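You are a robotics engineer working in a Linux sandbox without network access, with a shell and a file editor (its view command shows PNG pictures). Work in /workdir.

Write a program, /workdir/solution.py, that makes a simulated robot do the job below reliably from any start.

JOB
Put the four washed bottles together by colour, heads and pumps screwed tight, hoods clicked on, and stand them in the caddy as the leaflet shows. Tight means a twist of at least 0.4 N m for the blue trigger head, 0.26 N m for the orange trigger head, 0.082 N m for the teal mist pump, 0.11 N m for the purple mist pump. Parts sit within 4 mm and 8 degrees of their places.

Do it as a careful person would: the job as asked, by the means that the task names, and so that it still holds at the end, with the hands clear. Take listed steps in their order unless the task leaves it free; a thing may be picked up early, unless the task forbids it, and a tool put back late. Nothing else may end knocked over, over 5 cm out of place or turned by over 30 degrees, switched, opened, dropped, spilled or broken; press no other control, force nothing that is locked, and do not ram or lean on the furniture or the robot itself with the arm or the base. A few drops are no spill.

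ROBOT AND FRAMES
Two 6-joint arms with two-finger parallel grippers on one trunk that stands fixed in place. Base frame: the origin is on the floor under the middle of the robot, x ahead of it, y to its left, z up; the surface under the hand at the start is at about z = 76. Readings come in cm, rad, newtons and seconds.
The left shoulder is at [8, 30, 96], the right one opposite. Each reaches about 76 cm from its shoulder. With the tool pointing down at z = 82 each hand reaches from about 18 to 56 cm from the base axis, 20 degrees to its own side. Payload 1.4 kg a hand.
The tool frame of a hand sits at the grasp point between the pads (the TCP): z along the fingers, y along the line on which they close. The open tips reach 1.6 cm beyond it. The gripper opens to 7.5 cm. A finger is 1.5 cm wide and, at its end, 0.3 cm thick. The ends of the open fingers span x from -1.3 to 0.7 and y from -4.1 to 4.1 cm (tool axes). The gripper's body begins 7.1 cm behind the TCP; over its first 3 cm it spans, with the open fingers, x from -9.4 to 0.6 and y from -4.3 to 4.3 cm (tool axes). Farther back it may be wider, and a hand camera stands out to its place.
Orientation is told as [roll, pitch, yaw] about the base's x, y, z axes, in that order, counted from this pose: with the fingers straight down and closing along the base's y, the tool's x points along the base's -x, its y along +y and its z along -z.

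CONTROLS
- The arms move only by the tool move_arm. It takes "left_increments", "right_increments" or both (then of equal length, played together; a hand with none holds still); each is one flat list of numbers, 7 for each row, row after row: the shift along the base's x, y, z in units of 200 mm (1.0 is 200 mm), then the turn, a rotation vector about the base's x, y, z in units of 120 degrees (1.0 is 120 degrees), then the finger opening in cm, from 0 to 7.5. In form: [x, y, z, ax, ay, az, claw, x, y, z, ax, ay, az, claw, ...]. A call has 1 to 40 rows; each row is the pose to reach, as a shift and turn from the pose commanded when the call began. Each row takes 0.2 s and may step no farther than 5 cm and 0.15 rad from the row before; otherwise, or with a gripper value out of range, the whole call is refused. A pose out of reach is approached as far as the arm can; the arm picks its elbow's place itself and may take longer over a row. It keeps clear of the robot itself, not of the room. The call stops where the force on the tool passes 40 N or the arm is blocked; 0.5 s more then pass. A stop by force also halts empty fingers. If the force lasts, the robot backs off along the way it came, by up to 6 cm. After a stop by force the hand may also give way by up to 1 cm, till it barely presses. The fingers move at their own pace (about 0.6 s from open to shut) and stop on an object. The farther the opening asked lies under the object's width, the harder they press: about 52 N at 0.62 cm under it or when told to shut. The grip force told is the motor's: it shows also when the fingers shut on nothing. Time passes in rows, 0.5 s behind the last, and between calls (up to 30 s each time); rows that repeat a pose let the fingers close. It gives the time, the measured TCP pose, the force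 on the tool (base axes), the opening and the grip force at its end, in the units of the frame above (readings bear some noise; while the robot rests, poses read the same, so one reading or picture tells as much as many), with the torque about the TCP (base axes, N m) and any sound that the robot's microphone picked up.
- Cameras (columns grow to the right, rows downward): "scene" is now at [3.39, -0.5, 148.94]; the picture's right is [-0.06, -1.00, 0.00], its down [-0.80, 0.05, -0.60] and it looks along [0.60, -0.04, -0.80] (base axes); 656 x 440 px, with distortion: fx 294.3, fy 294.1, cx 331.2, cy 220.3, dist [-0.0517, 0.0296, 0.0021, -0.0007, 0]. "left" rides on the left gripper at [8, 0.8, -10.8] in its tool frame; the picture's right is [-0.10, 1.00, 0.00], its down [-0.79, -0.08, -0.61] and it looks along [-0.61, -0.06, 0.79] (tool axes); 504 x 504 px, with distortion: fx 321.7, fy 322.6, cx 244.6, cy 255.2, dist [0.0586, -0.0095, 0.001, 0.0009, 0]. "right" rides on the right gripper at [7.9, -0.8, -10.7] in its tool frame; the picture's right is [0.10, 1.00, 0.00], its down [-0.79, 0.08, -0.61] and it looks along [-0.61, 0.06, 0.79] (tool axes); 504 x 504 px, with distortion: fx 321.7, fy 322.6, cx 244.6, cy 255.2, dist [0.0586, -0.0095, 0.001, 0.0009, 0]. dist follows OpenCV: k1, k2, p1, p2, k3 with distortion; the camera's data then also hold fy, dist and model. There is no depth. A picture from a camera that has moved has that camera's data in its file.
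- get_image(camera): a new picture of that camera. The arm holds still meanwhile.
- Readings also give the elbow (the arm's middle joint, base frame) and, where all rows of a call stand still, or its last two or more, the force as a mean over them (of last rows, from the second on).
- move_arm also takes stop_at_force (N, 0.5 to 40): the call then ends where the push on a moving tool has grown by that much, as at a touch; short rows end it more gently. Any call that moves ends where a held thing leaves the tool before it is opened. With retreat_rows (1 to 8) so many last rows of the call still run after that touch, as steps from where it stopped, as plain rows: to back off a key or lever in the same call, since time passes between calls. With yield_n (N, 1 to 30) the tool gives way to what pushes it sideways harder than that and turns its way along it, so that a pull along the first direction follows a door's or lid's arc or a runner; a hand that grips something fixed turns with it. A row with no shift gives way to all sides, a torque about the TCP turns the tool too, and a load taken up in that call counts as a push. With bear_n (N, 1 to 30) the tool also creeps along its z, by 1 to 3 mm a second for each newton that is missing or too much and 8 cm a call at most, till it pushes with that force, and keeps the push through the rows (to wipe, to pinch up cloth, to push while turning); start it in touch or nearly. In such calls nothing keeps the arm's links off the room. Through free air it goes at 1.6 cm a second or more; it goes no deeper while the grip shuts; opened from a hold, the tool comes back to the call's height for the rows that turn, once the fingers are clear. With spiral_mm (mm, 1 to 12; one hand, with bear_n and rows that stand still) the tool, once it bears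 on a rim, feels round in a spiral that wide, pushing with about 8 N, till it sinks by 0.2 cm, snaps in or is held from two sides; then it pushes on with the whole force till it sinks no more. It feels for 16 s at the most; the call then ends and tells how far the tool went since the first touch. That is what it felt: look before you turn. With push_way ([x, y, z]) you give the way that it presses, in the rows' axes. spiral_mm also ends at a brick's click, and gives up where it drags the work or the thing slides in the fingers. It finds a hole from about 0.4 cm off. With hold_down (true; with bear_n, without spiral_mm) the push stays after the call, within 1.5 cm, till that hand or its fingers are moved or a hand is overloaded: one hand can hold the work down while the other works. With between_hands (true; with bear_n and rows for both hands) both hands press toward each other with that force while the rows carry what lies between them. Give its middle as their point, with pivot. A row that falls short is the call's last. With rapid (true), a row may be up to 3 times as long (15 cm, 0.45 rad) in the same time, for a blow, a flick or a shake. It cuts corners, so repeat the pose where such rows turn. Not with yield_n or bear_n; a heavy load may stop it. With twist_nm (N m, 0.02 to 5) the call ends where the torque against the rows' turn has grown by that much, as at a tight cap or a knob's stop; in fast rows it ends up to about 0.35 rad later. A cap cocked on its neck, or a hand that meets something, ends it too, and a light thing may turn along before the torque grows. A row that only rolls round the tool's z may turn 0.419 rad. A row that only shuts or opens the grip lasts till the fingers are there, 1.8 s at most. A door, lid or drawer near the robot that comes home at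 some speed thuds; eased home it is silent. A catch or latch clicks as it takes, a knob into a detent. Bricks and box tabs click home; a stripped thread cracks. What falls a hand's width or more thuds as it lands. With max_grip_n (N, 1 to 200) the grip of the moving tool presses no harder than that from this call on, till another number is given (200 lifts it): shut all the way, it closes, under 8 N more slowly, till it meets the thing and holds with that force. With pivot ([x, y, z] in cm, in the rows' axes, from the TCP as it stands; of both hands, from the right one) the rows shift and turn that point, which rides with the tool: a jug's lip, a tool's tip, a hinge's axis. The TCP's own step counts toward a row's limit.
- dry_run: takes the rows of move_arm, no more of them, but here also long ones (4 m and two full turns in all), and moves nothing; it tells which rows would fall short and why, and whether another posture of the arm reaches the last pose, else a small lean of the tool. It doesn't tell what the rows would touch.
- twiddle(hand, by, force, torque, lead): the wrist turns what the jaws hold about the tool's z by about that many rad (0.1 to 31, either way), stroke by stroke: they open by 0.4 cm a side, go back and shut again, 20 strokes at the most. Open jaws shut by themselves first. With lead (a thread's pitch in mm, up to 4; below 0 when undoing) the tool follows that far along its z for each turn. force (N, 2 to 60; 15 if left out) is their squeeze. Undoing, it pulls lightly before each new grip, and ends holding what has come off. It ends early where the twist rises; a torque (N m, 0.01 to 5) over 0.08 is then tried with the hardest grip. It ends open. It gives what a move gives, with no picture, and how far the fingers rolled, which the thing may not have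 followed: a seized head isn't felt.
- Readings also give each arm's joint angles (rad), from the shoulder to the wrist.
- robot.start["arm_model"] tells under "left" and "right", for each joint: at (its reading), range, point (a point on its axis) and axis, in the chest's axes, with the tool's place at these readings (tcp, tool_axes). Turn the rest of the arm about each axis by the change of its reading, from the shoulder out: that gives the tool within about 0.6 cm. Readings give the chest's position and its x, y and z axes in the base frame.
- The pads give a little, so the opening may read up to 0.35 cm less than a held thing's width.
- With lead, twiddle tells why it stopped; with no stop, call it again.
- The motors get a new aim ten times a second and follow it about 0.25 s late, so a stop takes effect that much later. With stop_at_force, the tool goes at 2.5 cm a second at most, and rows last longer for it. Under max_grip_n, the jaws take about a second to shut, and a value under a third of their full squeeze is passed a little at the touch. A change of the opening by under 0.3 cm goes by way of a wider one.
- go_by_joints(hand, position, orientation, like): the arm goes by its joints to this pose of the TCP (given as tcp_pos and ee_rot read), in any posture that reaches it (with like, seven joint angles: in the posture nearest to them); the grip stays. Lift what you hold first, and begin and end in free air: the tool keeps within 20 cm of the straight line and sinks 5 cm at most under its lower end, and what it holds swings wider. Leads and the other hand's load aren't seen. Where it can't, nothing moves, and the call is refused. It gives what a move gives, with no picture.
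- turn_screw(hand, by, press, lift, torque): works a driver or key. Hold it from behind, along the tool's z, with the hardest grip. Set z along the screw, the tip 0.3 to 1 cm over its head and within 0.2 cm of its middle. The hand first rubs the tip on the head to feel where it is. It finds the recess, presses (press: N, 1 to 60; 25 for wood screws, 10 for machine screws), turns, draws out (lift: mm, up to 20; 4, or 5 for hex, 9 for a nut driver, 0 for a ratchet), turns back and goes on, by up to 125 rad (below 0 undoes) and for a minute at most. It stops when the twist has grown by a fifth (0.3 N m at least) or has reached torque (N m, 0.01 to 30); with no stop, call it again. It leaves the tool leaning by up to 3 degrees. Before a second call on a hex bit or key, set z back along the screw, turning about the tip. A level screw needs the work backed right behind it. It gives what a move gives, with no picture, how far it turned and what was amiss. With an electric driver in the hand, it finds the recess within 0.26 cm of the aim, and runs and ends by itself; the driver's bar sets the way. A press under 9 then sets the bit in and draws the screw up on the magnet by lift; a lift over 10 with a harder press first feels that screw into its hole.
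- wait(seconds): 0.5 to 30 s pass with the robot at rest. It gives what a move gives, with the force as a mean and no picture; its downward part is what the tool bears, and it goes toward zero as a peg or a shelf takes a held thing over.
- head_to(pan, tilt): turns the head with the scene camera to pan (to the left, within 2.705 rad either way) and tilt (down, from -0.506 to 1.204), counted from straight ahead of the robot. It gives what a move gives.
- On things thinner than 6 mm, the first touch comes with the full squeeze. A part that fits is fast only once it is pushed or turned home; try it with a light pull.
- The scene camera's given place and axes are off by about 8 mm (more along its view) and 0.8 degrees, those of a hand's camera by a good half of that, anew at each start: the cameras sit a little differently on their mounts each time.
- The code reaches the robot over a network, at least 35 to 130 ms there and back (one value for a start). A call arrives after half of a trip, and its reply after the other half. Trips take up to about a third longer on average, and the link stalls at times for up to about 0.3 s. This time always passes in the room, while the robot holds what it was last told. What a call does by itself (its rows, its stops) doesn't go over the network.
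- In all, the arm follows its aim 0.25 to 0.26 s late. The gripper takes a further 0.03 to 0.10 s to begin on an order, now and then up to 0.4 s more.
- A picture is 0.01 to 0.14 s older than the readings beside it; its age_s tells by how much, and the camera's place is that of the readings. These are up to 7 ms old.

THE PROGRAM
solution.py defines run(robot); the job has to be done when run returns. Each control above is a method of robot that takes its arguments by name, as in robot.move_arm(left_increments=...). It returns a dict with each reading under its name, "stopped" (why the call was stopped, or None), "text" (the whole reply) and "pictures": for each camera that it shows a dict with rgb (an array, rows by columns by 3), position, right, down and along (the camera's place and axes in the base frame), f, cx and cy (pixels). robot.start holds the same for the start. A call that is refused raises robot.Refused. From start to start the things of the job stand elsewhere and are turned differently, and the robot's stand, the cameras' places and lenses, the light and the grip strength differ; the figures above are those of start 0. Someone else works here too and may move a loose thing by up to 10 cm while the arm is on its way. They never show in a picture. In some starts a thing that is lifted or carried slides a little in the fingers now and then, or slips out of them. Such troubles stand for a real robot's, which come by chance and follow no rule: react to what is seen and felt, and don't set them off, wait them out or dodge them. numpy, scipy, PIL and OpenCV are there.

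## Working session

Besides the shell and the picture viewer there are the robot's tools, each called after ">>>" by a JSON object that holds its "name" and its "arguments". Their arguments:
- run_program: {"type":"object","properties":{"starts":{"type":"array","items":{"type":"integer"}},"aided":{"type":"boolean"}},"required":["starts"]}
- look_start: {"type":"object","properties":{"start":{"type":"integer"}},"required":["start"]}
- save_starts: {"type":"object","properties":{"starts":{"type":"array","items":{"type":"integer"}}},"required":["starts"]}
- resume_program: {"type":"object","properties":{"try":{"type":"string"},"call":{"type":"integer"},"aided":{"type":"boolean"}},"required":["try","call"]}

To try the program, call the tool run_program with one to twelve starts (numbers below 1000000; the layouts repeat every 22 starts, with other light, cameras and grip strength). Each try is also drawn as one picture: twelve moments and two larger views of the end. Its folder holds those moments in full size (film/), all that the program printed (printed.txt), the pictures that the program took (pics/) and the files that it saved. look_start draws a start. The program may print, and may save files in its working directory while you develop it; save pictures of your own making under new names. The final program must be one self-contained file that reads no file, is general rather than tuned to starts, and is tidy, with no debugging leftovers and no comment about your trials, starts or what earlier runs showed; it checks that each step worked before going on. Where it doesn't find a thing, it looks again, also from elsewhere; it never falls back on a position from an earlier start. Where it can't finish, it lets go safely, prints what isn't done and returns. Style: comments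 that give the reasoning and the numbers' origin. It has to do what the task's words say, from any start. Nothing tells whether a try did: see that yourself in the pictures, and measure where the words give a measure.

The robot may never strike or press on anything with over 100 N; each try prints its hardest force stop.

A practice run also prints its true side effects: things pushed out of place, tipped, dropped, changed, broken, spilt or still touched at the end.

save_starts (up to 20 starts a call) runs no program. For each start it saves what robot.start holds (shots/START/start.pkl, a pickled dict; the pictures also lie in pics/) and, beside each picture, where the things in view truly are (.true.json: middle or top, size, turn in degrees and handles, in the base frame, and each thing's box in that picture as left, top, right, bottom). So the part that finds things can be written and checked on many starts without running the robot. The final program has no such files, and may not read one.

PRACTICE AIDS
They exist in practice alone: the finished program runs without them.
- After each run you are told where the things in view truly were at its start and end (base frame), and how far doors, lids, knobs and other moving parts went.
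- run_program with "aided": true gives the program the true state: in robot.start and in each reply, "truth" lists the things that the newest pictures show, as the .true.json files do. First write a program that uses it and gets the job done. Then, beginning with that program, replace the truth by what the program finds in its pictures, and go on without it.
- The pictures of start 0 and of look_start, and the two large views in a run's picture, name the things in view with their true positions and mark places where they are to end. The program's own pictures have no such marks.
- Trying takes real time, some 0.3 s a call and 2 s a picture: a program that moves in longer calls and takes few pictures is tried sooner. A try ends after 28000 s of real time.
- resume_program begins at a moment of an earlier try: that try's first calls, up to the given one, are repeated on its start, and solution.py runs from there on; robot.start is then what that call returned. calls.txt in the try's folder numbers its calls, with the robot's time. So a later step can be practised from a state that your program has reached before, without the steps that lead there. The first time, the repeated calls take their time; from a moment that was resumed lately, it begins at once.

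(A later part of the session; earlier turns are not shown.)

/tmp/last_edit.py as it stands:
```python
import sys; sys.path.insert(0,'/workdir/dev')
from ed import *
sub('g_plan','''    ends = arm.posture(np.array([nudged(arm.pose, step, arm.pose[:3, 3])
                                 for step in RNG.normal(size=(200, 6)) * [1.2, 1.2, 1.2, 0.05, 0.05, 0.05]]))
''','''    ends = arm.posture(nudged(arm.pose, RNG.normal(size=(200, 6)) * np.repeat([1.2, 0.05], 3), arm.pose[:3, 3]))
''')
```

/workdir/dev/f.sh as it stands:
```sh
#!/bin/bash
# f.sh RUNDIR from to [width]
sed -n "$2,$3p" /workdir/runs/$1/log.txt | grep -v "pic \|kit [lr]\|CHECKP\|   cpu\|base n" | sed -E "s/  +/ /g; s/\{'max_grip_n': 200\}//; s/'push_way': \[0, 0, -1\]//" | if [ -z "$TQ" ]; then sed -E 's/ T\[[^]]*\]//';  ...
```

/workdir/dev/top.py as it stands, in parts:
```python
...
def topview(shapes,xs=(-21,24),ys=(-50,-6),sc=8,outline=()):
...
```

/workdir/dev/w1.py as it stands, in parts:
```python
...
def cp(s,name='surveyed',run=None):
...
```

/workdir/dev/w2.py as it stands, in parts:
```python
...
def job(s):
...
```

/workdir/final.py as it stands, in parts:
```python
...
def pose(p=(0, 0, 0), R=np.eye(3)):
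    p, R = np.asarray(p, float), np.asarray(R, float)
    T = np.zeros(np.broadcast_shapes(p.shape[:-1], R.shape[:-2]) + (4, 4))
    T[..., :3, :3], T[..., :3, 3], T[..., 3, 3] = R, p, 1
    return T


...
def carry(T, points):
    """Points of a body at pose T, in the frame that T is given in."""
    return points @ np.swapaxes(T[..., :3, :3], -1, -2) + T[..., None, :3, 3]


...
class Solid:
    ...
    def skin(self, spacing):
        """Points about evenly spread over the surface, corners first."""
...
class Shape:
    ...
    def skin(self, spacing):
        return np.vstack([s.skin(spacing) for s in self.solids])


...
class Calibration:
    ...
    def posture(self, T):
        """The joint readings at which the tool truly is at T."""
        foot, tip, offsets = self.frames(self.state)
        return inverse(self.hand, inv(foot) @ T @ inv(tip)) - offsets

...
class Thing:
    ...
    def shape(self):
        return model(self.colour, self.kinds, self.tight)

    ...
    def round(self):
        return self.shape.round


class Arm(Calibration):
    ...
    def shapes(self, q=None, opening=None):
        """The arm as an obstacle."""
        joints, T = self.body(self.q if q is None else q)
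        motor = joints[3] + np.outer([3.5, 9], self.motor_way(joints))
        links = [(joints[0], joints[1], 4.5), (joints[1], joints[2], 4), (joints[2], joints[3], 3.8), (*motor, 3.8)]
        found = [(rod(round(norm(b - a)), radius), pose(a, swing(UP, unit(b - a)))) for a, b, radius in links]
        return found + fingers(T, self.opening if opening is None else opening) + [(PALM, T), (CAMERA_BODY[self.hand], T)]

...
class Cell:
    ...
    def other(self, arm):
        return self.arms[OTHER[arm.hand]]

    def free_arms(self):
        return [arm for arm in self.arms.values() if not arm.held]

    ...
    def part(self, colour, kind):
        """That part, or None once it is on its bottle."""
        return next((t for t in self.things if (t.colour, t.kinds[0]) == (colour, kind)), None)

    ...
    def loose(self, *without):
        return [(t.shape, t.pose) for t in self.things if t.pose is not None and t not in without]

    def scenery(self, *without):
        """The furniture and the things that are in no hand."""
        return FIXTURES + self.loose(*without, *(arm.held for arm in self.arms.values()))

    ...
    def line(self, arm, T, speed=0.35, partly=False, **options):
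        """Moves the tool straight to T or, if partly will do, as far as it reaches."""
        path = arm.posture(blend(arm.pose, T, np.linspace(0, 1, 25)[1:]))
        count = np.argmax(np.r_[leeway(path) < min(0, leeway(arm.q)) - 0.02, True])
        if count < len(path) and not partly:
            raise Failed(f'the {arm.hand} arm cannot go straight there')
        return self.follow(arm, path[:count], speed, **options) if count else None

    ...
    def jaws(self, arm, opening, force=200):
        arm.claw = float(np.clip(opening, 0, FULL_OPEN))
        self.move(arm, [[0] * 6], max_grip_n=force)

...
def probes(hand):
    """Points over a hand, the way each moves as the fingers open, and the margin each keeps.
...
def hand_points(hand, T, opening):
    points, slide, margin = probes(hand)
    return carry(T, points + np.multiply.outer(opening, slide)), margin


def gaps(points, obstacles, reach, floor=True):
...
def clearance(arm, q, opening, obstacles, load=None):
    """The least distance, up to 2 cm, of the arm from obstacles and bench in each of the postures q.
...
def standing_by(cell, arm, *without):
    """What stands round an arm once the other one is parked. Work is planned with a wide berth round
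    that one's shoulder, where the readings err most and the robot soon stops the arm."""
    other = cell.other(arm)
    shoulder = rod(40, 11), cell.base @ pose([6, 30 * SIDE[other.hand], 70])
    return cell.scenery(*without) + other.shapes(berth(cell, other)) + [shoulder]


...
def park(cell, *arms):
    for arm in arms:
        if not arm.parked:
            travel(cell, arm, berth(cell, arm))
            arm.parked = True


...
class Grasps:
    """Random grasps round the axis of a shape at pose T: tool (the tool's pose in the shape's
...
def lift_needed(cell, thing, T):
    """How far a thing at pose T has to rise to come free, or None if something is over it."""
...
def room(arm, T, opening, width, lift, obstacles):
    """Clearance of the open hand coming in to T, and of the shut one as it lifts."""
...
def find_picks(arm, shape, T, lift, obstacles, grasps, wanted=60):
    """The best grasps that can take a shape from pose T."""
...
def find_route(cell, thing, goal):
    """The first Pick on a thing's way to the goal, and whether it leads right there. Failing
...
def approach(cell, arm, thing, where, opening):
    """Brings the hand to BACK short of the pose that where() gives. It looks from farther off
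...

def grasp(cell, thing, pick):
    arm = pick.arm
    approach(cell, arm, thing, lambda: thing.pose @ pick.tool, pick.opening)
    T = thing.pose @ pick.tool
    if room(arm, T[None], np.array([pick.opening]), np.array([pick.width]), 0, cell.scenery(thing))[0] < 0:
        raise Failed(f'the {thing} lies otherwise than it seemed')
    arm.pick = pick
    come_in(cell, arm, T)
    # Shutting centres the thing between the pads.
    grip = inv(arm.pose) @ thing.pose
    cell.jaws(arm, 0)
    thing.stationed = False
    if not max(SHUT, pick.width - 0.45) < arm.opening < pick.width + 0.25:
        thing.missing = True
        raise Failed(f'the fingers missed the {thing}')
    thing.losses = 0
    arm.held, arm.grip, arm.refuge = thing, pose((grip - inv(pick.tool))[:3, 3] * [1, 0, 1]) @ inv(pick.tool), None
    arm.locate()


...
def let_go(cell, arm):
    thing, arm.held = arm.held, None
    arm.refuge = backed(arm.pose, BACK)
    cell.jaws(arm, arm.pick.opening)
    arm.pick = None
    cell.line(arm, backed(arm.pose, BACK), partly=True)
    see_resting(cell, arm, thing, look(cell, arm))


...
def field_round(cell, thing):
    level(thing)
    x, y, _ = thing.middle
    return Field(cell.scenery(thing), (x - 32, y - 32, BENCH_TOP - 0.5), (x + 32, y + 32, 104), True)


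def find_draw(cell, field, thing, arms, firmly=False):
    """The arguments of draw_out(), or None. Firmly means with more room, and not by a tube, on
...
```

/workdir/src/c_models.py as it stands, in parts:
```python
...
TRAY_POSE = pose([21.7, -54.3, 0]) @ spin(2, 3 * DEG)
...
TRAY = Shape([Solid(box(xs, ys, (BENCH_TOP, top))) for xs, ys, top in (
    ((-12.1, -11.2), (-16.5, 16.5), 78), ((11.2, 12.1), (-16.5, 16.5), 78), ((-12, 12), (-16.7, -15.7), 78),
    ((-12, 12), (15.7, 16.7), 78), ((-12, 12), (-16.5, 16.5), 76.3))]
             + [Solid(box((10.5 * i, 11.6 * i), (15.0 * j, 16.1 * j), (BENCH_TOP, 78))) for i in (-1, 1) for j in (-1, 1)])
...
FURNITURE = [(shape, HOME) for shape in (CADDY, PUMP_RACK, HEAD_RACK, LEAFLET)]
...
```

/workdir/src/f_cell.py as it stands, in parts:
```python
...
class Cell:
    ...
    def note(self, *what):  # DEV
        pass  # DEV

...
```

```bash
cd /workdir; cat dev/e.sh | head -20; bash dev/e.sh <<'E'
sub('h_hands', '''def grasp(cell, thing, pick):
    arm = pick.arm
    cell.note('pick', thing, pick)
    approach(cell, arm, thing, lambda: thing.pose @ pick.tool, pick.opening)
    T = thing.pose @ pick.tool
    if room(arm, T[None], np.array([pick.opening]), np.array([pick.width]), 0, cell.scenery(thing))[0] < 0:
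''', '''def roomy(cell, arm, thing, T, least):
    """A finger that brushes a light bottle tips it. So on their straight way to or from T the
    fingers open wider than least, for as long as that gains more room at the thing than it costs
    elsewhere."""
    openings, own, others = np.minimum(least + np.arange(0, 2.5, 0.4), FULL_OPEN), 1.3, 0.8
    for tool in (backed(T, back) for back in (0, 1.5, 3, BACK)):
        points, margin = hand_points(arm.hand, tool, openings)
        on_fingers = probes(arm.hand)[1].any(1)
        own = np.minimum(own, (gaps(points, [(thing.shape, thing.pose)], 2, False) - margin / 2)[:, on_fingers].min(1))
        q = np.tile(arm.posture(tool), (len(openings), 1))
        others = np.minimum(others, clearance(arm, q, openings, cell.scenery(thing) + cell.other(arm).shapes()))
    merits = sum(weight * (4 * np.minimum(gap, 0.4) + 0.7 * gap) for weight, gap in ((1, own), (2, others)))
    return openings[np.argmax(np.r_[np.diff(merits) < 0.02, True])]


def grasp(cell, thing, pick):
    arm = pick.arm
    cell.note('pick', thing, pick)
    park(cell, cell.other(arm))
    opening = roomy(cell, arm, thing, thing.pose @ pick.tool, pick.opening)
    approach(cell, arm, thing, lambda: thing.pose @ pick.tool, opening)
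    T = thing.pose @ pick.tool
    if room(arm, T[None], np.array([opening]), np.array([pick.width]), 0, cell.scenery(thing))[0] < 0:
''')
sub('h_hands', '''    cell.jaws(arm, arm.pick.opening)
    arm.pick = None
    cell.line(arm, backed(arm.pose, BACK), partly=True)''', '''    cell.jaws(arm, roomy(cell, arm, thing, arm.pose, arm.pick.opening))
    arm.pick = None
    cell.line(arm, backed(arm.pose, BACK), partly=True)''')
E
cat dev/w1.py | head -30; cat dev/w2.py | head -80
```

```text
#!/bin/bash
# edit script from stdin, kept in /tmp/last_edit.py
(echo "import sys; sys.path.insert(0,'/workdir/dev')"; echo "from ed import *"; cat) > /tmp/last_edit.py
rm -rf /tmp/src_bak; cp -r /workdir/src /tmp/src_bak
python /tmp/last_edit.py || { cp /tmp/src_bak/*.py /workdir/src/; echo "EDIT ROLLED BACK"; }
from lib import *
def cp(s,name='surveyed',run=None):
    run=run or glob.glob(f'/workdir/runs/02[012]_start{s}')[0].split('/')[-1]
    n,st,extra=pickle.load(open(f'/workdir/runs/{run}/cp_{name}.pkl','rb'))
    cell=Cell(FakeRobot(s%22)); vars(cell).update(st)
    for t in cell.things:
        for k in ('stationed','clicked','inspected','pushes','jams','turned','searches','losses'): vars(t).setdefault(k,False)
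    for a in cell.arms.values():
        for k,v in (('shy',0.0),('snagged',False),('parked',False),('pick',None),('refuge',None)): vars(a).setdefault(k,v)
    cell.read({'text':'',**extra['reply']}); return cell,run
def agree(cell,view,thing,T):
    towards=at(inv(T),view.pose[:3,3])-thing.shape.centre
    points,white,_=(t[np.argmax(SIDES@towards)] for t in looks(thing.shape))
    points=carry(T,points[~white]); n=len(points)
    points=points[view.shows(points,[(s,A,.3) for s,A in FURNITURE+cell.loose(thing)+[(TRAY,TRAY_POSE)]])]
    return len(points)/n,len(points),lookup(view.paint(thing.colour),view.project(points)[0]).mean() if len(points) else 0
if __name__=='__main__':
  R=[];att=[]
  for s in range(22):
    if s==15: continue
    cell,run=cp(s); views,_=load_survey(run)
    for t in cell.things:
        if t.pose[2,2]<.9: att.append(f"{s}:{t.colour[0]}{t.kinds[0][:2]} t{np.degrees(np.arccos(t.pose[2,2])):.0f} r{np.degrees(np.arctan2(t.pose[2,1],-t.pose[2,0])):.0f} p{t.pose[:3,3].round(1)}")
        for k,v in enumerate(views):
            sh,n,a=agree(cell,v,t,t.pose); u=RNG.uniform(0,7)
            if n>=8 and sh>.4:
                b=agree(cell,v,t,shifted(t.pose,3*np.array([np.cos(u),np.sin(u),0])))
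                R.append((a,b[2],s,k,str(t),n,norm(v.pose[:3,3]-t.middle)))
  R.sort(); print(len(R)); [print(np.round(r[:2],2),*r[2:6],round(r[6])) for r in R[:14]]
  print(np.percentile([r[0] for r in R],[1,5,25,50]),np.percentile([r[1] for r in R],[25,50,75,90]))
from w5 import *
def sim_move(cell,th,goal):
    for k in range(4):
        t=time.time(); p,direct=find_route(cell,th,goal)
        if p is None: print('   FAIL',th,th.pose[:3,3],f'{time.time()-t:.1f}s'); return False
        if VERB or not direct or p.merit<8: print('  ',th,'' if direct else 'STOP',desc(p,th.pose),f'{time.time()-t:.1f}s')
        th.pose=p.goal
        if direct: return True
    print('   LOOP',th)
VERB='-v' in sys.argv
def job(s):
    cell=fix(cp(s)[0]); print('start',s)
    for c,k in CLOSURE.items():
        b,cl=cell.part(c,'body'),cell.part(c,k)
        T,m,stays=stations(cell,b)
        if not len(T): print('   no station',c); continue
        if VERB: print('  st',stays,len(T),m.max().round(1),T[:,:2,3].min(0),T[:,:2,3].max(0))
        if not stays and not sim_move(cell,b,Goal(turned(T,8),3,np.repeat(m,8))): b.pose=T[0]
        if not sim_move(cell,cl,Goal(turned(b.pose@pose([0,0,LOOSE[k]]),48),TUBE[k]+1.75,twisting=2)): cl.pose=b.pose@pose([0,0,LOOSE[k]])
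        b.pose=cl.pose@pose([0,0,-LOOSE[k]]); b.kinds+=(k,); b.tight=True; cell.things.remove(cl)
        if k=='pump':
            h=cell.part(c,'hood')
            sim_move(cell,h,Goal(turned(b.pose@pose([0,0,HOOD_SEAT])),2.5,twisting=4))
            b.kinds+=('hood',); cell.things.remove(h)
        G=pose([0,HOLES[c][0],CADDY_FLOOR])@spin(2,np.pi/2)
        sim_move(cell,b,Goal(turned(G) if b.round else G,4.1))
if __name__=='__main__':
    for s in sys.argv[1:]:
        if s[0]!='-': job(int(s))
```

```bash
cd /workdir/dev; cat > w11.py <<'E'
import w2
from w2 import *
def sim_move(cell,th,goal):
    for k in range(4):
        p,direct=find_route(cell,th,goal)
        if p is None: print('   FAIL',th); return False
        t=time.time(); a=roomy(cell,p.arm,th,th.pose@p.tool,p.opening); th.pose=p.goal; b=roomy(cell,p.arm,th,th.pose@p.tool,p.opening)
        print(f'   {th} {p.what} +{p.opening-p.width:.1f} -> in +{a-p.width:.1f} out +{b-p.width:.1f}  {time.time()-t:.2f}s')
        if direct: return True
w2.sim_move=sim_move
for s in sys.argv[1:]: job(int(s))
E
(timeout 280 python w11.py 1 9 > /tmp/a.txt 2>&1 &) ; timeout 280 python w11.py 2 20 > /tmp/b.txt 2>&1; sleep 5; cat /tmp/a.txt /tmp/b.txt
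```

```text
start 2
   FAIL teal body
   teal pump collar +1.4 -> in +2.6 out +2.6  0.03s
   teal hood hood +0.9 -> in +2.9 out +2.9  0.03s
   teal bottle body +2.2 -> in +2.6 out +2.6  0.03s
   purple pump collar +2.2 -> in +3.4 out +2.6  0.03s
   purple hood hood +0.9 -> in +1.7 out +2.9  0.03s
   purple bottle body +0.9 -> in +2.9 out +2.9  0.04s
   blue body body +1.4 -> in +1.9 out +1.9  0.02s
   FAIL blue head
   blue bottle collar +1.4 -> in +3.0 out +3.0  0.03s
   orange body body +2.2 -> in +2.4 out +2.4  0.03s
   FAIL orange head
   orange bottle collar +2.2 -> in +2.6 out +2.6  0.03s
   orange bottle shroud +2.2 -> in +3.0 out +3.0  0.03s
start 20
   teal pump collar +1.4 -> in +3.8 out +2.6  0.03s
   teal hood hood +1.4 -> in +3.0 out +3.0  0.03s
   teal bottle collar +2.2 -> in +2.6 out +2.6  0.03s
   purple pump collar +1.4 -> in +3.8 out +2.6  0.03s
   purple hood hood +0.9 -> in +2.5 out +2.9  0.02s
   purple bottle collar +2.2 -> in +3.0 out +3.0  0.02s
   blue body body +1.9 -> in +1.9 out +1.9  0.02s
   blue head shroud +2.2 -> in +3.0 out +3.0  0.02s
   blue bottle shroud +2.2 -> in +3.0 out +3.0  0.02s
   orange body body +2.2 -> in +2.4 out +2.4  0.02s
   orange head tube +2.2 -> in +3.0 out +3.0  0.02s
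   orange head collar +0.9 -> in +0.9 out +0.9  0.03s
   orange bottle shroud +2.2 -> in +3.0 out +3.0  0.02s
   orange bottle shroud +2.2 -> in +3.4 out +3.4  0.02s
```

```bash
cd /workdir; bash dev/f.sh 034_start111 979 1031 200
```

```text
 STEP put the purple hood on
 #548 t1051.1 r n12 p[37.01, -30.94, 89.85] F[3.3, 0.4, -0.4] o2.26/57.7 
 fit149 purple bottle n183 sup0.97 d[-0.02 -0.01 0.08] r[ 0.1 -0.2 0. ] -> [-12.58 -15.82 80.5 ] ax[-0.01 0. 1. ] 
 #550 t1052.4 r n2 p[36.78, -30.9, 89.03] F[-0.6, 1.0, 0.8] o2.26/58.0 
 #551 t1054.1 r n4 p[36.92, -30.92, 86.47] F[-3.2, 0.2, 0.4] o2.26/57.5 {'stop_at_force': 20} 
 #552 t1055.1 r n2 p[36.88, -30.99, 86.09] F[2.7, 0.4, -0.6] o2.26/58.0 {'stop_at_force': 20} 
 #553 t1056.6 r n4 p[36.82, -30.99, 85.93] F[-2.2, 0.7, 4.7] o2.26/57.6 {'bear_n': 3, } 
 #554 t1057.6 r n1 p[36.79, -31.03, 85.74] F[0.5, 0.1, 0.2] o4.58/0.1  
 #555 t1059.2 r n5 p[36.83, -30.93, 90.03] F[-0.5, -0.2, -1.5] o4.58/0.0 
 fit150 purple bottle n176 sup0.99 d[0.17 0.14 0.1 ] r[-0.1 -0. -0. ] -> [-12.8 -15.76 76.7 ] ax[-0. 0. 1.] 
 PICK purple hood right hood m22.6 op+1.4 z2.1 | tilt1 az20 p[-14.9 -25.1 78.8] lw0.93 -> tilt0 az-71 p[-12.8 -15.7 88. ] lw0.66
 #557 t1064.7 r n15 p[34.01, -40.89, 92.75] F[0.3, -0.1, -1.5] o4.58/0.0 
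 #558 t1065.7 r n1 p[34.05, -40.85, 92.76] F[1.3, 0.2, 1.0] o3.57/0.1  
 fit151 purple hood n45 sup1.00 d[-0.21 0.04 0.01] r[-0.2 0.1 0. ] -> [-15.11 -25.05 76.61] ax[0. 0. 1.] 
 #560 t1067.5 r n4 p[33.87, -40.7, 83.16] F[-1.2, 0.4, 2.0] o3.57/0.1 
 purple hood MISSING
 fit152 purple hood n71 sup0.30 d[ 0.4 0.45 -0. ] r[-0.5 0.7 0. ] -> [-14.72 -24.61 76.6 ] ax[0.01 0.01 1. ] 
 fit153 purple hood n71 sup0.29 d[0.43 0.53 0.01] r[-0.5 0.3 -0. ] -> [-14.68 -24.53 76.61] ax[0.01 0.01 1. ] 
 fit154 purple hood n71 sup0.28 d[-0.95 0.19 0. ] r[ 0.2 -1.8 0. ] -> [-16.01 -24.86 76.61] ax[-0.03 -0. 1. ] 
 FAILED the purple hood is not where it was
 #562 t1068.9 r n2 p[33.78, -40.66, 83.03] F[-0.6, -0.4, 0.6] o3.57/0.2 {'stop_at_force': 25} 
 #563 t1071.5 r n10 p[25.84, -54.7, 107.54] F[-0.1, 1.0, -1.7] o3.57/0.0 
 #565 t1076.0 r n17 p[26.64, -51.61, 98.31] F[0.5, -1.8, 0.7] o3.57/0.0 
 purple hood search 2 [1.]
 END purple hood 1 0.790534210417038 0.98730737
 END purple hood 1 0.710171378248348 0.9827618
 STEP put the purple hood on
 OUTLOOK 5.49725396896922 inf 4
 FAILED neither a grasp nor a push frees the purple hood
 STEP put the purple hood on
 OUTLOOK 4.971633125287732 inf 3
 FAILED neither a grasp nor a push frees the purple hood
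 STEP screw the blue head on
```

```bash
cd /workdir; cat /tmp/a.txt; cat src/i_shift.py
```

```text
start 1
   teal body body +1.4 -> in +2.6 out +2.6  0.03s
   teal pump collar +1.4 -> in +3.8 out +3.0  0.03s
   teal hood hood +1.4 -> in +3.0 out +3.0  0.03s
   teal bottle body +2.2 -> in +3.0 out +3.0  0.03s
   purple body body +1.4 -> in +1.8 out +2.6  0.03s
   purple pump collar +1.4 -> in +3.8 out +2.6  0.03s
   purple hood hood +1.4 -> in +2.6 out +2.6  0.03s
   purple bottle body +2.2 -> in +3.0 out +3.0  0.03s
   blue body body +1.9 -> in +1.9 out +1.9  0.02s
   FAIL blue head
   blue bottle collar +1.4 -> in +1.4 out +1.4  0.03s
   orange body body +2.2 -> in +2.4 out +2.4  0.03s
   orange head collar +2.2 -> in +4.2 out +4.2  0.03s
   orange bottle collar +2.2 -> in +2.6 out +2.6  0.02s
start 9
   teal pump collar +1.4 -> in +3.0 out +2.6  0.03s
   teal hood hood +2.2 -> in +2.6 out +2.6  0.02s
   teal bottle body +1.4 -> in +2.6 out +2.6  0.02s
   purple pump collar +1.4 -> in +2.6 out +2.6  0.03s
   purple hood hood +0.9 -> in +2.9 out +2.9  0.03s
   purple bottle collar +2.2 -> in +3.0 out +3.0  0.03s
   blue body body +1.9 -> in +1.9 out +1.9  0.02s
   blue body body +1.9 -> in +1.9 out +1.9  0.03s
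   blue head shroud +2.2 -> in +3.0 out +3.0  0.02s
   blue bottle body +0.9 -> in +1.9 out +1.9  0.03s
   orange body body +2.2 -> in +2.4 out +2.4  0.02s
   orange head tube +0.9 -> in +0.9 out +2.9  0.03s
   orange head collar +0.9 -> in +0.9 out +0.9  0.03s
   orange bottle body +2.2 -> in +2.4 out +2.4  0.02s
   orange bottle body +1.4 -> in +1.8 out +1.8  0.03s


# ---------------------------------------------------------------------------------------------
# Getting a thing out from under a rack or out of a corner. If the fingers can get hold of it, a
# random tree finds a way out for both. If not, it is pushed toward where they can, with the shut
# fingertips or with the tube of a held pump or head, which reaches much farther in. A push is
# foreseen only roughly, so the robot looks and plans anew after each.
# ---------------------------------------------------------------------------------------------

class Field:
    """The distance from some shapes on a grid, for quick tests of very many poses."""

    STEP, REACH = 0.2, 1.8

    def __init__(self, shapes, low, high, floor):
        x, y, z = axes = [np.arange(a, b, self.STEP) for a, b in zip(low, high)]
        self.shapes, self.scale = shapes, pose(self.STEP / 2 - np.array(low))[:3] / self.STEP
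        self.values = np.full((len(x), len(y), len(z)), self.REACH, np.float16)
        for along, sheet in zip(x, self.values) if floor else ():
            sheet[:] = np.minimum(z - ground(box([along], y, [0]), 0.2)[:, None], self.REACH)
        for solid, T in ((solid, T) for shape, T in shapes for solid in shape.solids):
            i, j, k = (slice(*np.searchsorted(axis, (c.min() - self.REACH, c.max() + self.REACH)))
                       for axis, c in zip(axes, carry(T, solid.corners).T))
            points = carry(inv(T), box([0], y[j], z[k]))
            for along, sheet in zip(x[i], self.values[i, j, k]):
                sheet[:] = np.minimum(sheet, solid.gap(points + along * T[0, :3]).reshape(sheet.shape))

    def at(self, T, points, slide=0.0, opening=0.0):
        """The distance of each of a body's points, for each of its poses T. See probes for the rest."""
        rows = self.scale @ T
        rows = np.float32(np.concatenate([rows, rows[..., 1:2] * np.reshape(opening, (-1, 1, 1))], 2))
        columns = np.float32(np.c_[points, np.ones(len(points)), np.zeros(len(points)) + slide].T)
        index = 0
        for axis, size in enumerate(self.values.shape):
            index = index * size + (rows[:, axis] @ columns).clip(0, size - 1).astype(np.int32)
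        return np.float32(self.values.ravel()[index])

    def hand(self, arm, T, opening, least, backs=(0,), load=None):
        """The clearance of a hand and its load at tool poses T and backed off from them. Once it
        is under least, it is not worked out further."""
        points, slide, margin = probes(arm.hand)
        if load:
            more = carry(load[1], load[0].skin(0.4))
            points, slide, margin = np.r_[more, points], np.r_[0 * more, slide], np.r_[0 * more[:, 0], margin]
        found, opening = np.full(len(T), 9.0), np.zeros(len(T)) + opening
        for part, back in [*itertools.product((np.s_[::31], np.s_[::6]), backs), (np.s_[:], backs[0])]:
            for i in batches(np.flatnonzero(found > least), 1000, len(T)):
                values = self.at(backed(T[i], back), points[part], slide[part, 1], opening[i])
                found[i] = np.minimum(found[i], (values - margin[part]).min(1))
        return found

    def arm(self, arm, T, opening, least, backs=(0,), load=None):
        """The same for the whole arm, and below zero out of its reach."""
        found, opening = self.hand(arm, T, opening, least, backs, load), np.zeros(len(T)) + opening
        for back in {backs[0], backs[-1]}:
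            for i in batches(np.flatnonzero(found > least), 5000, len(T)):
                q = arm.posture(backed(T[i], back))
                found[i] = np.minimum(found[i], np.where(leeway(q) > 0.07, limb_clearance(arm, q, opening[i], self.shapes), -1))
        return found

    def contact(self, frame, T, points):
        """With this field at frame and a body at poses T: the depth and place of the body's deepest
        point, and the level way out there, which is short on a surface that faces up or down."""
        values = self.at(inv(frame) @ T, points)
        place = at(T, points[values.argmin(1)])
        around = self.at(inv(frame) @ pose(place), 0.3 * np.array([[1, 0, 0], [0, 1, 0], [-1, 0, 0], [0, -1, 0]]))
        return -values.min(1), place, (around[:, :2] - around[:, 2:]) / 0.6

    @cached_property
    def shelter(self):
        """A like field of how far a point has to go sideways till it is free to rise."""
        field, covered = copy.copy(self), np.zeros(self.values.shape[:2], bool)
        field.values = np.zeros_like(self.values)
        for k in reversed(range(self.values.shape[2])):
            covered |= (self.values[..., k] < 0.9) & (k * self.STEP > 2.5)  # the mat itself covers nothing
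            field.values[..., k] = cv2.distanceTransform(np.uint8(covered), cv2.DIST_L2, 3) * self.STEP
        return field


WAY_IN = (0, 1.5, 3, BACK)


def find_way_out(field, thing, picks, margin):
    """One of an arm's picks, and tool poses that take it with the thing out into the open; or None."""
    arm, skin, shelter = picks[0].arm, thing.shape.skin(0.4), field.shelter
    grips, widths = inv(np.array([p.tool for p in picks])), np.array([p.width for p in picks])

    def rooms(T, k):
        return np.c_[field.hand(arm, T, widths[k], 0), field.at(T @ grips[k], skin).min(1)]

    def extend(A, steps, k):
        """Goes along straight moves while they keep the margin, or at least gain on what they start
        with; in steps shorter than a rack's leg is thick. Returns the ends, and which got anywhere."""
        lengths = norm(steps[:, :3], axis=1) + 10 * norm(steps[:, 3:], axis=1)
        ends, before, got, i = A.copy(), rooms(A, k).clip(0), np.zeros(len(A)), np.arange(len(A))
        while len(i):
            far = np.minimum(got[i] + 0.3, lengths[i])
            on = nudged(A[i], steps[i] * (far / lengths[i])[:, None], A[i, :3, 3])
            good = (rooms(on, k[i]) >= np.minimum(margin, before[i] + 0.1 * (far[:, None] - 1))).all(1)
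            i = i[good]
            ends[i], got[i] = on[good], far[good]
            i = i[got[i] < lengths[i]]
        return ends, (got > 0.8) & (field.arm(arm, ends, widths[k], 0) > 0)

    def still_in(T, k):
        depths = np.c_[shelter.at(T @ grips[k], skin), shelter.at(T, probes(arm.hand)[0][::4])]
        return depths.max(1) + 8 * depths.mean(1) + np.maximum(0.9 - rooms(T, k), 0).sum(1)

    T, k, parent = thing.pose @ inv(grips), np.arange(len(picks)), np.full(len(picks), -1)
    handicap = 0.5 * (picks[0].merit - np.array([p.merit for p in picks]))
    costs, tries = still_in(T, k) + handicap, np.zeros(len(T))
    for _ in range(50):
        # A place that was tried grows dearer, so that the tree also spreads out of dead ends.
        places = np.unique(T[:, :3, 3] // 2.5, axis=0, return_inverse=True)[1].ravel()
        i = np.argsort(costs + 3 * np.bincount(places, tries)[places] + RNG.exponential(1, len(T)))
        i = i[np.sort(np.unique(places[i], return_index=True)[1])[:30]]
        tries[i] += 1
        i = np.resize(i, 360)
        turns = RNG.normal(size=(len(i), 3)) * RNG.choice([[0, 0, 0], [0, 0, 0], [0, 0, 0.3], [0.15] * 3], len(i))
        ways = RNG.normal(size=(len(i), 3)) * RNG.choice([[1, 1, 0.7], [1, 1, 0.2], [1, 0.1, 0.1], [0.1, 1, 0.1]], len(i))
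        new, good = extend(T[i], np.c_[unit(ways) * RNG.uniform(1, 6, (len(i), 1)), turns], k[i])
        i, new = i[good], new[good]
        left = still_in(new, k[i])
        T, k, parent = np.r_[T, new], np.r_[k, k[i]], np.r_[parent, i]
        costs, tries = np.r_[costs, left + handicap[k[i]]], np.r_[tries, 0 * left]
        if (left == 0).any():
            break
    else:
        return None
    trail = [len(T) - len(new) + np.argmin(handicap[k[i]] + 99 * (left > 0))]
    while parent[trail[0]] >= 0:
        trail.insert(0, parent[trail[0]])
    # Shortcuts: from each pose on to the last one that it reaches straight.
    way, n = [], 0
    while n < len(trail) - 1:
        here, later = T[[trail[n]] * (len(trail) - n - 1)], T[trail[n + 1:]]
        ends, good = extend(here, step_between(here, later, here[:, :3, 3]), k[trail[n + 1:]])
        n += 1 + np.flatnonzero(good & np.isclose(ends, later).all((1, 2))).max(initial=0)
        way.append(T[trail[n]])
    return picks[k[trail[0]]], way


def draw_out(cell, thing, pick, way):
    """Follows a way out in short stages. The mat with all on it moves at some 10 N, too little to
    tell from friction; but the soft arm lags by a centimetre at that, and so shows a catch."""
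    arm, planned = pick.arm, thing.pose @ pick.tool
    grasp(cell, thing, pick)
    trail, start = [arm.pose], arm.pose
    # The way is one past the furniture, so it shifts with the hand but does not turn with it.
    way = [pose(T[:3, 3] - planned[:3, 3] + start[:3, 3], T[:3, :3] @ planned[:3, :3].T @ start[:3, :3]) for T in way]
    for A, B in itertools.pairwise([start] + way):
        for T in blend(A, B, np.linspace(0, 1, int(norm((B - A)[:3, 3]) / 1.5) + 2)[1:]):
            stopped = cell.line(arm, T, 0.25, stop_at_force=20)
            lag = step_between(arm.pose, T, T[:3, 3])
            cell.note('text', 'lag', lag, arm.force)
            if stopped or norm(lag[:3]) > 1.1 or norm(lag[3:]) > 4.5 * DEG:
                for back in reversed(trail):
                    cell.line(arm, back, 0.25, stop_at_force=25)
                let_go(cell, arm)
                raise Failed(f'the {thing} is caught on something')
            trail.append(arm.pose)
    see_held(cell, arm, look(cell, arm))
    if not lift_needed(cell, thing, thing.pose):  # it has swivelled in the fingers
        touch_down(cell, arm, 3)
        let_go(cell, arm)


class Outlook:
    """For poses of a thing on the mat: how far it has to slide and turn, round all that is in its
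    way, till it lies open to a grasp. Where a hand can take hold of it, the rest counts half."""

    STEPS, HALF = np.array([0.7, 0.7, 10 * DEG]), 26  # such a turn moves its ends about a step far

    def __init__(self, field, thing, arms):
        self.thing, span, skin = copy.copy(thing), range(-self.HALF, self.HALF + 1), footprint(thing)
        x, y, yaw = (box(span, span, range(36)) * self.STEPS).T
        T = nudged(thing.pose, np.c_[x, y, np.zeros((len(x), 3)), yaw], thing.middle)
        free = np.concatenate([field.at(part, skin).min(1) > 0.12 for part in np.array_split(T, 80)])
        free &= at(T, thing.shape.centre)[:, 0] > BENCH_X[0] + 7
        grasps = Grasps(thing.shape, thing.pose, 8000)
        grasps.keep((above_bench(thing.pose @ grasps.tool, grasps.opening) > 0.3) & (grasps.opening - grasps.width > 0.8))
        grasps.keep(np.argsort(-grasps.merit - RNG.uniform(0, 4, len(grasps.tool)))[:500])
        grasps.keep(grasps.fits('left', thing.shape, slice(None)) > 0.25)
        # Random grasps at random poses, most of them near by. Neighbours pool their trials.
        near = free * np.exp(-np.hypot(x, y) / 6)
        i, k = RNG.choice(len(T), 120000, p=near / near.sum()), RNG.integers(len(grasps.tool), size=120000)
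        works = np.max([field.arm(arm, T[i] @ grasps.tool[k], grasps.opening[k], 0.35, WAY_IN) for arm in arms], 0) > 0.35
        self.toll = np.where(free, 0, 12.0).reshape(len(span), -1, 36)
        hits, trials = (ndimage.gaussian_filter(np.bincount(i, w, len(T)).reshape(self.toll.shape), 0.8, mode='wrap').ravel()
                        for w in (works, np.ones(len(i))))
        ease, far = free * ramp(hits / (trials + 0.5), 0.01, 0.06), np.full(len(T), 99.0)
        for i in np.array_split(np.flatnonzero(ease == 1), 40):
            far[i[field.shelter.at(T[i], skin).max(1) == 0]] = 0
        self.far = self.flood(self.flood(far) * (1 - ease / 2)).reshape(self.toll.shape)

    def flood(self, far):
        far, before = far.reshape(self.toll.shape), None
        steps = self.STEPS[0] * norm(np.mgrid[-1:2, -1:2, -1:2], axis=0)
        while not np.array_equal(far, before):
            before = far
            far = np.minimum(far, ndimage.grey_erosion(far + self.toll, structure=-steps, mode='wrap'))
        return far.ravel()

    def __call__(self, T):
        shift, turn = at(T, self.thing.shape.centre) - self.thing.middle, T @ inv(self.thing.pose)
        cells = np.stack([shift[..., 0], shift[..., 1], np.arctan2(turn[..., 1, 0], turn[..., 0, 0])], -1) / self.STEPS
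        return ndimage.map_coordinates(self.far, np.moveaxis(cells + [self.HALF, self.HALF, 0], -1, 0), order=1, mode='grid-wrap')


def footprint(thing):
    """Points of a thing along its outline as seen from above, raised just clear of what it lies on."""
    points = carry(thing.pose, thing.shape.skin(0.2))
    points = points[np.argsort(points[:, 2])] + (0.45 - np.min(points[:, 2] - ground(points))) * UP
    cells, lowest = np.unique(points[:, :2] // 0.3 @ [1, 1j], return_index=True)
    return carry(inv(thing.pose), points[lowest[~np.isin(cells + np.c_[[1, -1, 1j, -1j]], cells).all(0)]])


def give_way(shape, T, depth, place, normal, stroke, friction):
    """Poses of a thing on the mat after a contact has moved it out by depth. It slides as if it
    rested on a ring of 2.5 cm; the contact sticks to the stroke as far as friction allows."""
    radius, middle, normal = 2.5, at(T, shape.centre), unit(normal)
    lever, along = (place - middle)[:, 1::-1] * [-1, 1] / radius, normal[:, ::-1] * [-1, 1]
    sticking = stroke - lever * (np.sum(lever * stroke, 1) / (1 + np.sum(lever ** 2, 1)))[:, None]
    slant = np.sum(sticking * along, 1) / np.maximum(np.sum(sticking * normal, 1), 1e-3)
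    force = normal + along * np.clip(slant, -friction, friction)[:, None]
    moment = np.sum(lever * force, 1)
    size = np.clip(depth, 0, 0.5) / np.maximum(1 + moment * np.sum(lever * normal, 1), 0.5)
    return nudged(T, size[:, None] * np.c_[force, np.zeros((len(T), 3)), moment / radius], middle)


class Pusher:
    """Level strokes at a thing by one arm, with its fingertips or the tube that it holds."""

    BACKS, LENGTHS = WAY_IN + (7, 9), np.arange(1, 10)

    def __init__(self, field, arm, thing):
        self.field, self.arm, self.thing = field, arm, thing
        self.own = Field([(thing.shape, HOME)], thing.shape.low - 2, thing.shape.high + 2, False)
        self.opening, self.tip = arm.opening * bool(arm.held), pushing_tip(arm)
        points, slide, _ = probes(arm.hand)
        self.points = (points + self.opening * slide)[points[:, 2] > -4][::4]
        if arm.held:
            self.points = np.r_[self.points, np.linspace(self.tip, arm.grip[:3, 3], 45)]
        self.tools, self.merits = self.find_poses()

    def find_poses(self, count=15000):
        """Tool poses with the tip low round the thing, to which the hand can come in, and their
        merits. Tight places are found by varying the poses that fit near by."""
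        arm, spot = self.arm, self.thing.middle
        tips = spot + RNG.normal(0, 6, (count, 3))
        tips[:, 2] = ground(tips) + RNG.uniform(0.45, 2.8, count)
        around, tilt, roll = RNG.uniform(0, [2 * np.pi, 65 * DEG, 2 * np.pi], (count, 3)).T
        T = pose(tips) @ spin(2, around) @ spin(1, tilt) @ spin(2, roll) @ TOOL_DOWN
        for _ in range(5):
            tips = T[:, :3, 3] - ground(T[:, :3, 3])[:, None] * UP
            T, tips = T[tips[:, 2] < 2.8] @ pose(-self.tip), tips[tips[:, 2] < 2.8]
            gap = self.field.arm(arm, T, self.opening, 0.3, self.BACKS, arm.load)
            merits = comfort(arm, T, leeway(arm.posture(T)), gap - 0.2)
            best = np.argsort(-merits - 99 * (gap > 0.3))[:np.sum(gap > 0.3)]
            # One for each small cell and side that the hand comes from.
            best = best[np.unique(np.c_[tips[best] // [0.8, 0.8, 0.8], T[best, :2, 2] > 0], axis=0, return_index=True)[1]]
            found, T = (T[best], merits[best]), T[best] @ pose(self.tip)
            if len(T):
                near = np.argsort(norm(T[:, :3, 3] - spot, axis=1) * RNG.random(len(T)))
                again = T[near[np.arange(count) % min(len(T), 2000)]]
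                T = np.r_[T, nudged(again, RNG.normal(size=(count, 6)) * [0.8, 0.8, 0.4, 0.12, 0.12, 0.2], again[:, :3, 3])]
        return found

    def foresee(self, start, tools, ways):
        """Where strokes from tools along ways leave the thing after each of LENGTHS, and whether it
        has jammed by then or the pusher would ride up on it."""
        shape, skin = self.thing.shape, footprint(self.thing)
        T, stuck, found = np.tile(start, (len(tools), 1, 1)), np.zeros(len(tools), bool), []
        least = min(self.field.at(start[None], skin).min() - 0.1, -0.03)
        for far in np.arange(0.25, self.LENGTHS[-1] + 0.1, 0.25):
            hand = shifted(tools, far * ways + 0.3 * UP)  # a touch counts only if the hand may be a little high
            for _ in range(2):
                depth, place, normal = self.own.contact(T, hand, self.points)
                T = give_way(shape, T, depth + 0.15, place, -normal, ways[:, :2], 0.5)
                deep, spot, out = self.field.contact(HOME, T, skin)
                T = give_way(shape, T, deep + 0.1, spot, out, ways[:, :2], 0)
            stuck = (stuck | (self.own.contact(T, hand, self.points)[0] > 0.15) | (depth > 0) & (norm(normal, axis=1) < 0.5)
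                     | (self.field.at(T, skin).min(1) < least))
            found += [(T, stuck)] * (far in self.LENGTHS)
        return [np.stack(column, 1) for column in zip(*found)]

    def strokes(self, start, outlook, count):
        """The best pushes on the thing at pose start: how far it then still has to go, what they
        cost in risk, and the arguments of push()."""
        arm, own, local = self.arm, self.own, inv(start) @ self.tools
        i = np.flatnonzero(own.at(local, self.points).min(1) < 1.3)
        i = i[own.hand(arm, local[i], self.opening, 0.35, WAY_IN, arm.load) > 0.35]
        i = i[RNG.integers(len(i), size=4 * count)] if len(i) else i
        ways = at(spin(2, RNG.uniform(0, 2 * np.pi, len(i))), [1, 0, 0])
        meets = own.at(inv(start) @ shifted(self.tools[i], 1.2 * ways + 0.3 * UP), self.points).min(1) < 0.2
        i, ways = i[meets][:count], ways[meets][:count]
        if not len(i):
            return []
        gap = np.full((len(i), len(self.LENGTHS) + 1), 0.8)
        for n, far in enumerate(self.LENGTHS):
            k, gap[:, n + 1] = gap[:, n] > 0.3, gap[:, n]
            ends = shifted(self.tools[i[k]], far * ways[k])
            gap[k, n + 1] = np.minimum(gap[k, n], self.field.arm(arm, ends, self.opening, 0.3, load=arm.load))
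        risks = np.where(gap[:, 1:] > 0.3, 3 + 0.1 * self.LENGTHS - 0.3 * self.merits[i, None] - gap[:, 1:], 99).clip(0.5)
        outcomes, stuck = self.foresee(start, self.tools[i], ways)
        k = np.argsort((outlook(outcomes) + 99 * stuck + risks).min(1))[:50]
        # Of these, those are best that also work from a little aside.
        shaken = nudged(np.repeat(self.tools[i[k]], 6, 0), RNG.normal(size=(6 * len(k), 6)) * [0.25, 0.25, 0.1, 0, 0, 0], UP)
        others, jams = self.foresee(start, shaken, np.repeat(ways[k], 6, 0))
        left = outlook(others).reshape(len(k), 6, -1).mean(1)
        risks = risks[k] + 99 * stuck[k] + 6 * jams.reshape(len(k), 6, -1).mean(1)
        return [(left[j, n], risks[j, n], (arm, self.tools[i[k[j]]], self.LENGTHS[n] * ways[k[j]], outcomes[k[j], n]))
                for j, n in enumerate((left + risks).argmin(1)) if risks[j, n] < 99]


def pushing_tip(arm):
    return at(arm.grip, arm.held.shape.low[2] * UP) if arm.held else FINGERTIP * UP


def find_push(cell, field, thing, arms):
    """The arguments of a push that brings a thing well on its way, or of the first of several that
    do. None if no push helps."""
    outlook, pushers = Outlook(field, thing, cell.arms.values()), [Pusher(field, arm, thing) for arm in arms]
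    now = outlook(thing.pose[None])[0]
    queue, seen, count, best = [(now, 0, 0, thing.pose, None)], set(), itertools.count(1), (np.inf, None)
    for tried in range(40):
        if not queue or best[0] < now + 0.1 * tried:
            break
        _, _, spent, start, first = heapq.heappop(queue)
        for left, risk, move in (s for pusher in pushers for s in pusher.strokes(start, outlook, 300 if first else 900)):
            key = tuple(carry(move[3], np.array([-3 * UP, 3 * UP]))[:, :2].ravel() // 1)
            if left < now - 1:
                best = min(best, (left + spent + risk, first or move), key=lambda b: b[0])
            if key not in seen:
                seen.add(key)
                heapq.heappush(queue, (left + spent + risk, next(count), spent + risk, move[3], first or move))
    cell.note('text', 'OUTLOOK', now, best[0], tried)
    return best[1]


def push(cell, thing, arm, T, stroke, outcome):
    cell.note('text', 'PUSH', thing, arm.hand, at(T, pushing_tip(arm)), T[:3, 2], stroke, outcome[:3, 3], outcome[:3, 2])
    tip, opening = at(T, pushing_tip(arm)), arm.opening * bool(arm.held)

    def way_out(start):
        return clearance(arm, arm.posture(np.array([backed(start, back) for back in WAY_IN])), opening,
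                         cell.scenery(thing), arm.load).min()
    thing.pushes += 1
    approach(cell, arm, thing, lambda: T, opening)
    T = shifted(T, tip - at(T, pushing_tip(arm)))
    if way_out(T) < 0 or thing.shape.gap(thing.pose, tip[None])[0] < 0.1:
        raise Failed(f'the {thing} lies otherwise than it seemed')
    come_in(cell, arm, T)
    thing.pose, thing.missing, thing.inspected = outcome, True, False
    cell.line(arm, shifted(T, stroke), stop_at_force=12)
    # Back along the stroke it might take the thing along again, so it goes only as far as it must.
    clear = next((A for A in blend(arm.pose, T, np.linspace(0.1, 1, 7)) if way_out(A) > 0.3), T)
    cell.line(arm, clear, stop_at_force=20)
    arm.refuge = backed(clear, BACK)
    retreat(cell, arm)
    view = cell.hand_view(arm)
    if arm.held:
        see_held(cell, arm, view)
    if not refit(cell, thing, [view], resting(thing, 0.8, 10), 6, 0.86):
        thing.missing = not search(cell, thing, [Evidence(view, cell.loose(thing))])
        thing.pose = outcome if thing.missing else thing.pose
    find_missing(cell, thing.colour)
    if thing.missing:
        raise Failed(f'the {thing} is lost')


def field_round(cell, thing):
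    level(thing)
    x, y, _ = thing.middle
    return Field(cell.scenery(thing), (x - 32, y - 32, BENCH_TOP - 0.5), (x + 32, y + 32, 104), True)


def find_draw(cell, field, thing, arms, firmly=False):
    """The arguments of draw_out(), or None. Firmly means with more room, and not by a tube, on
    which a head swings about."""
    choices, least = [], 0.25 if firmly else 0.12
    for arm in arms:
        picks = []
        for _ in range(4):
            grasps = Grasps(thing.shape, thing.pose, 40000)
            grasps.keep((grasps.what != 'tube') | (not firmly))
            grasps.keep(field.arm(arm, thing.pose @ grasps.tool, grasps.opening, least, WAY_IN) > least)
            picks += find_picks(arm, thing.shape, thing.pose, 0, standing_by(cell, arm, thing), grasps, 20)[:4]
        choices += [sorted(picks, key=lambda p: -p.merit)] * bool(picks)
    for margin, picks in itertools.product((0.6, 2 * least), sorted(choices, key=lambda picks: -picks[0].merit)):
        found = find_way_out(field, thing, picks, margin)
        if found:
            return found


def work_free(cell, thing):
    """One move toward freeing a thing that no grasp can lift straight up."""
    if (lift_needed(cell, thing, thing.pose) or 0) > 3:
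        raise Failed(f'no grasp reaches the {thing}')
    field = field_round(cell, thing)
    found = find_draw(cell, field, thing, cell.free_arms())
    if found:
        return draw_out(cell, thing, *found)
    found = find_push(cell, field, thing, cell.free_arms())
    if not found:
        raise Failed(f'neither a grasp nor a push frees the {thing}')
    push(cell, thing, *found)


def prod(cell, arm):
    """Before a held pump or head goes into its bottle, its tube serves to push out what lies stuck
    of the next colour, or of one that had to be put off. Returns whether it has made a push."""
    colours = list(CLOSURE)[:list(CLOSURE).index(arm.held.colour) + 2]
    for thing in cell.things:
        if thing.colour not in colours or thing is arm.held or thing.missing or thing.standing or thing.pushes > 15:
            continue
        lift = lift_needed(cell, thing, thing.pose)
        if lift and any(find_picks(a, thing.shape, thing.pose, lift, standing_by(cell, a, thing),
                                   Grasps(thing.shape, thing.pose, 20000), 1) for a in cell.arms.values()):
            continue
        inspect(cell, thing)
        field = field_round(cell, thing)
        if not find_draw(cell, field, thing, cell.arms.values(), firmly=True):
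            found = find_push(cell, field, thing, [arm])
            if found:
                push(cell, thing, *found)
                return True
    return False
```

```bash
cd /workdir/dev; cat top.py | head -30; cat > w12.py <<'E'
from w1 import *
cell,run=cp(111,'f2','034_start111')
for t in cell.things: print(t,t.pose[:3,3].round(1),t.pose[:3,2].round(2))
E
python w12.py
```

```text
from w1 import *
COL={'blue':(220,120,40),'orange':(30,130,240),'teal':(150,170,20),'purple':(200,60,150),'white':(245,245,245),'tube':(200,200,200),'leg':(40,40,40),'dark':(60,60,60),'':(90,90,90)}
def topview(shapes,xs=(-21,24),ys=(-50,-6),sc=8,outline=()):
    W,H=int((ys[1]-ys[0])*sc),int((xs[1]-xs[0])*sc); im=np.full((H,W,3),(110,130,150),np.uint8)
    px=lambda p:np.c_[(ys[1]-p[:,1])*sc,(xs[1]-p[:,0])*sc].round().astype(np.int32)
    cv2.fillConvexPoly(im,cv2.convexHull(px(MAT.corners)),(70,90,120))
    sol=[(carry(T,s.corners),s.paint) for sh,T in shapes for s in sh.solids]
    for c,p in sorted(sol,key=lambda a:a[0][:,2].mean()):
        h=cv2.convexHull(px(c))
        if p=='grey' or c[:,2].max()>100: cv2.polylines(im,[h],True,(255,255,0),1)
        else: cv2.fillConvexPoly(im,h,COL.get(p,(150,150,150))); cv2.polylines(im,[h],True,(0,0,0),1)
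    for sh,T in outline:
        for s in sh.solids: cv2.polylines(im,[cv2.convexHull(px(carry(T,s.corners)))],True,(0,255,0),1)
    return im
if __name__=='__main__':
    ims=[]
    for s in map(int,sys.argv[1:]):
        cell,run=cp(s); ims.append(label(topview(FURNITURE+[(TRAY,TRAY_POSE)]+cell.loose(),(-9,19),(-48,-8),8),f'{s} cx{-cell.base[0,3]:.0f} cy{-cell.base[1,3]:.0f}'))
    grid(ims,4,'/workdir/v/a.png')
teal bottle [ 0.1  2.7 77.5] [-0.  0.  1.]
purple bottle [-12.8 -15.8  76.7] [-0.  0.  1.]
purple hood [ -6.4 -25.5  76.6] [-0. -0.  1.]
blue body [ 3.3 27.9 76.8] [ 0.01 -0.01  1.  ]
blue head [ -0.5 -28.3  78.5] [ 0.97 -0.12 -0.2 ]
orange body [-12.3  13.8  76.7] [ 0.01 -0.01  1.  ]
orange head [  4.8 -40.3  84.7] [0.   0.35 0.94]
```

```bash
cd /workdir; bash dev/f.sh 034_start111 1738 1760 160 | head -12; grep -n "PUMP_RACK\|HEAD_RACK\|^MAT_X\|^BENCH_X\|^MAT_\|^BENCH" src/c_models.py | head; cd dev; cat > w13.py <<'E'
from w1 import *
cell,run=cp(111,'f2','034_start111')
h=cell.part('purple','hood')
for k in range(3):
    t=time.time(); b=cell.part('purple','body')
    print('lift',lift_needed(cell,h,h.pose),[len(find_picks(a,h.shape,h.pose,3,standing_by(cell,a,h),Grasps(h.shape,h.pose,30000))) for a in cell.arms.values()],time.time()-t)
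print('gap',[gaps(carry(h.pose,h.shape.skin(.3)),[o],9,False).min().round(1) for o in cell.scenery(h)])
field=field_round(cell,h); t=time.time()
print(find_draw(cell,field,h,cell.free_arms()),time.time()-t)
from top import *
cv2.imwrite('/workdir/v/a.png',topview(FURNITURE+[(TRAY,TRAY_POSE)]+cell.loose(),(-19,19),(-48,-2),12))
E
python w13.py
```

```text
 STEP put the purple hood on
 PICK purple hood right hood m4.4 op+0.6 z1.8 | tilt51 az-1 p[ -7.1 -25.5 78.4] lw0.45
 #915 t1927.7 l n26 p[25.86, 54.8, 107.64] F[1.9, 1.0, -0.2] o7.47/0.1 
 #916 t1931.5 r n16 p[34.28, -41.08, 89.59] F[2.7, -1.4, -0.3] o3.97/0.0 
 #917 t1932.5 r n1 p[34.28, -41.06, 89.63] F[1.1, 0.4, -1.4] o2.77/0.1  
 fit210 purple hood n52 sup1.00 d[ 0.01 -0.07 0.02] r[ 0.1 -1.2 0. ] -> [ -6.38 -25.6 76.62] ax[-0.02 -0. 1. ] 
 #919 t1934.5 r n5 p[38.69, -41.49, 82.3] F[-1.6, 0.1, 2.4] o2.77/0.0 
 fit211 purple hood n70 sup1.00 d[-0.11 0.04 0.01] r[ 0.3 -0.8 -0. ] -> [ -6.49 -25.56 76.61] ax[-0.01 -0.01 1. ] 
 #921 t1935.8 r n2 p[39.31, -41.14, 81.55] F[-2.0, 0.7, 1.5] o2.77/0.1 
 #922 t1937.0 r n3 p[40.27, -41.11, 80.82] F[-2.2, -0.2, 1.2] o2.77/0.1 
 #923 t1938.7 r n4 p[42.3, -41.06, 79.47] F[-0.7, 0.8, -3.3] o2.77/0.0 {'stop_at_force': 20} 
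 #924 t1939.7 r n2 p[42.17, -41.01, 79.34] F[0.0, -0.1, 1.6] o2.77/0.0 
42:BENCH_TOP, MAT_TOP, CADDY_FLOOR, CADDY_TOP = 76.0, 76.6, 77.4, 80.2
43:MAT_X, MAT_Y = (-17, 13), (-38, 38)
44:BENCH_X, BENCH_Y = (-20.5, 51), (-78, 62)
57:PUMP_RACK = rack((-6.2, -1.8), (-30, -17), 84.4)
58:HEAD_RACK = rack((4.3, 8.7), (-36, -16), 86.6)
68:BENCH = Shape([Solid(box(BENCH_X, BENCH_Y, (BENCH_TOP - 0.05, BENCH_TOP)), 'bench')])
70:FURNITURE = [(shape, HOME) for shape in (CADDY, PUMP_RACK, HEAD_RACK, LEAFLET)]
lift None [0, 0] 0.9314746856689453
lift None [0, 0] 0.8664367198944092
lift None [0, 0] 0.8434679508209229
gap [np.float64(9.0), np.float64(2.8), np.float64(9.0), np.float64(9.0), np.float64(9.0), np.float64(9.0), np.float64(9.0), np.float64(9.0), np.float64(9.0), np.float64(9.0), np.float64(9.0), np.float64(9.0), np.float64(9.0), np.float64(9.0), np.float64(8.9), np.float64(9.0), np.float64(1.0), np.float64(9.0), np.float64(9.0)]
None 0.7473907470703125
```

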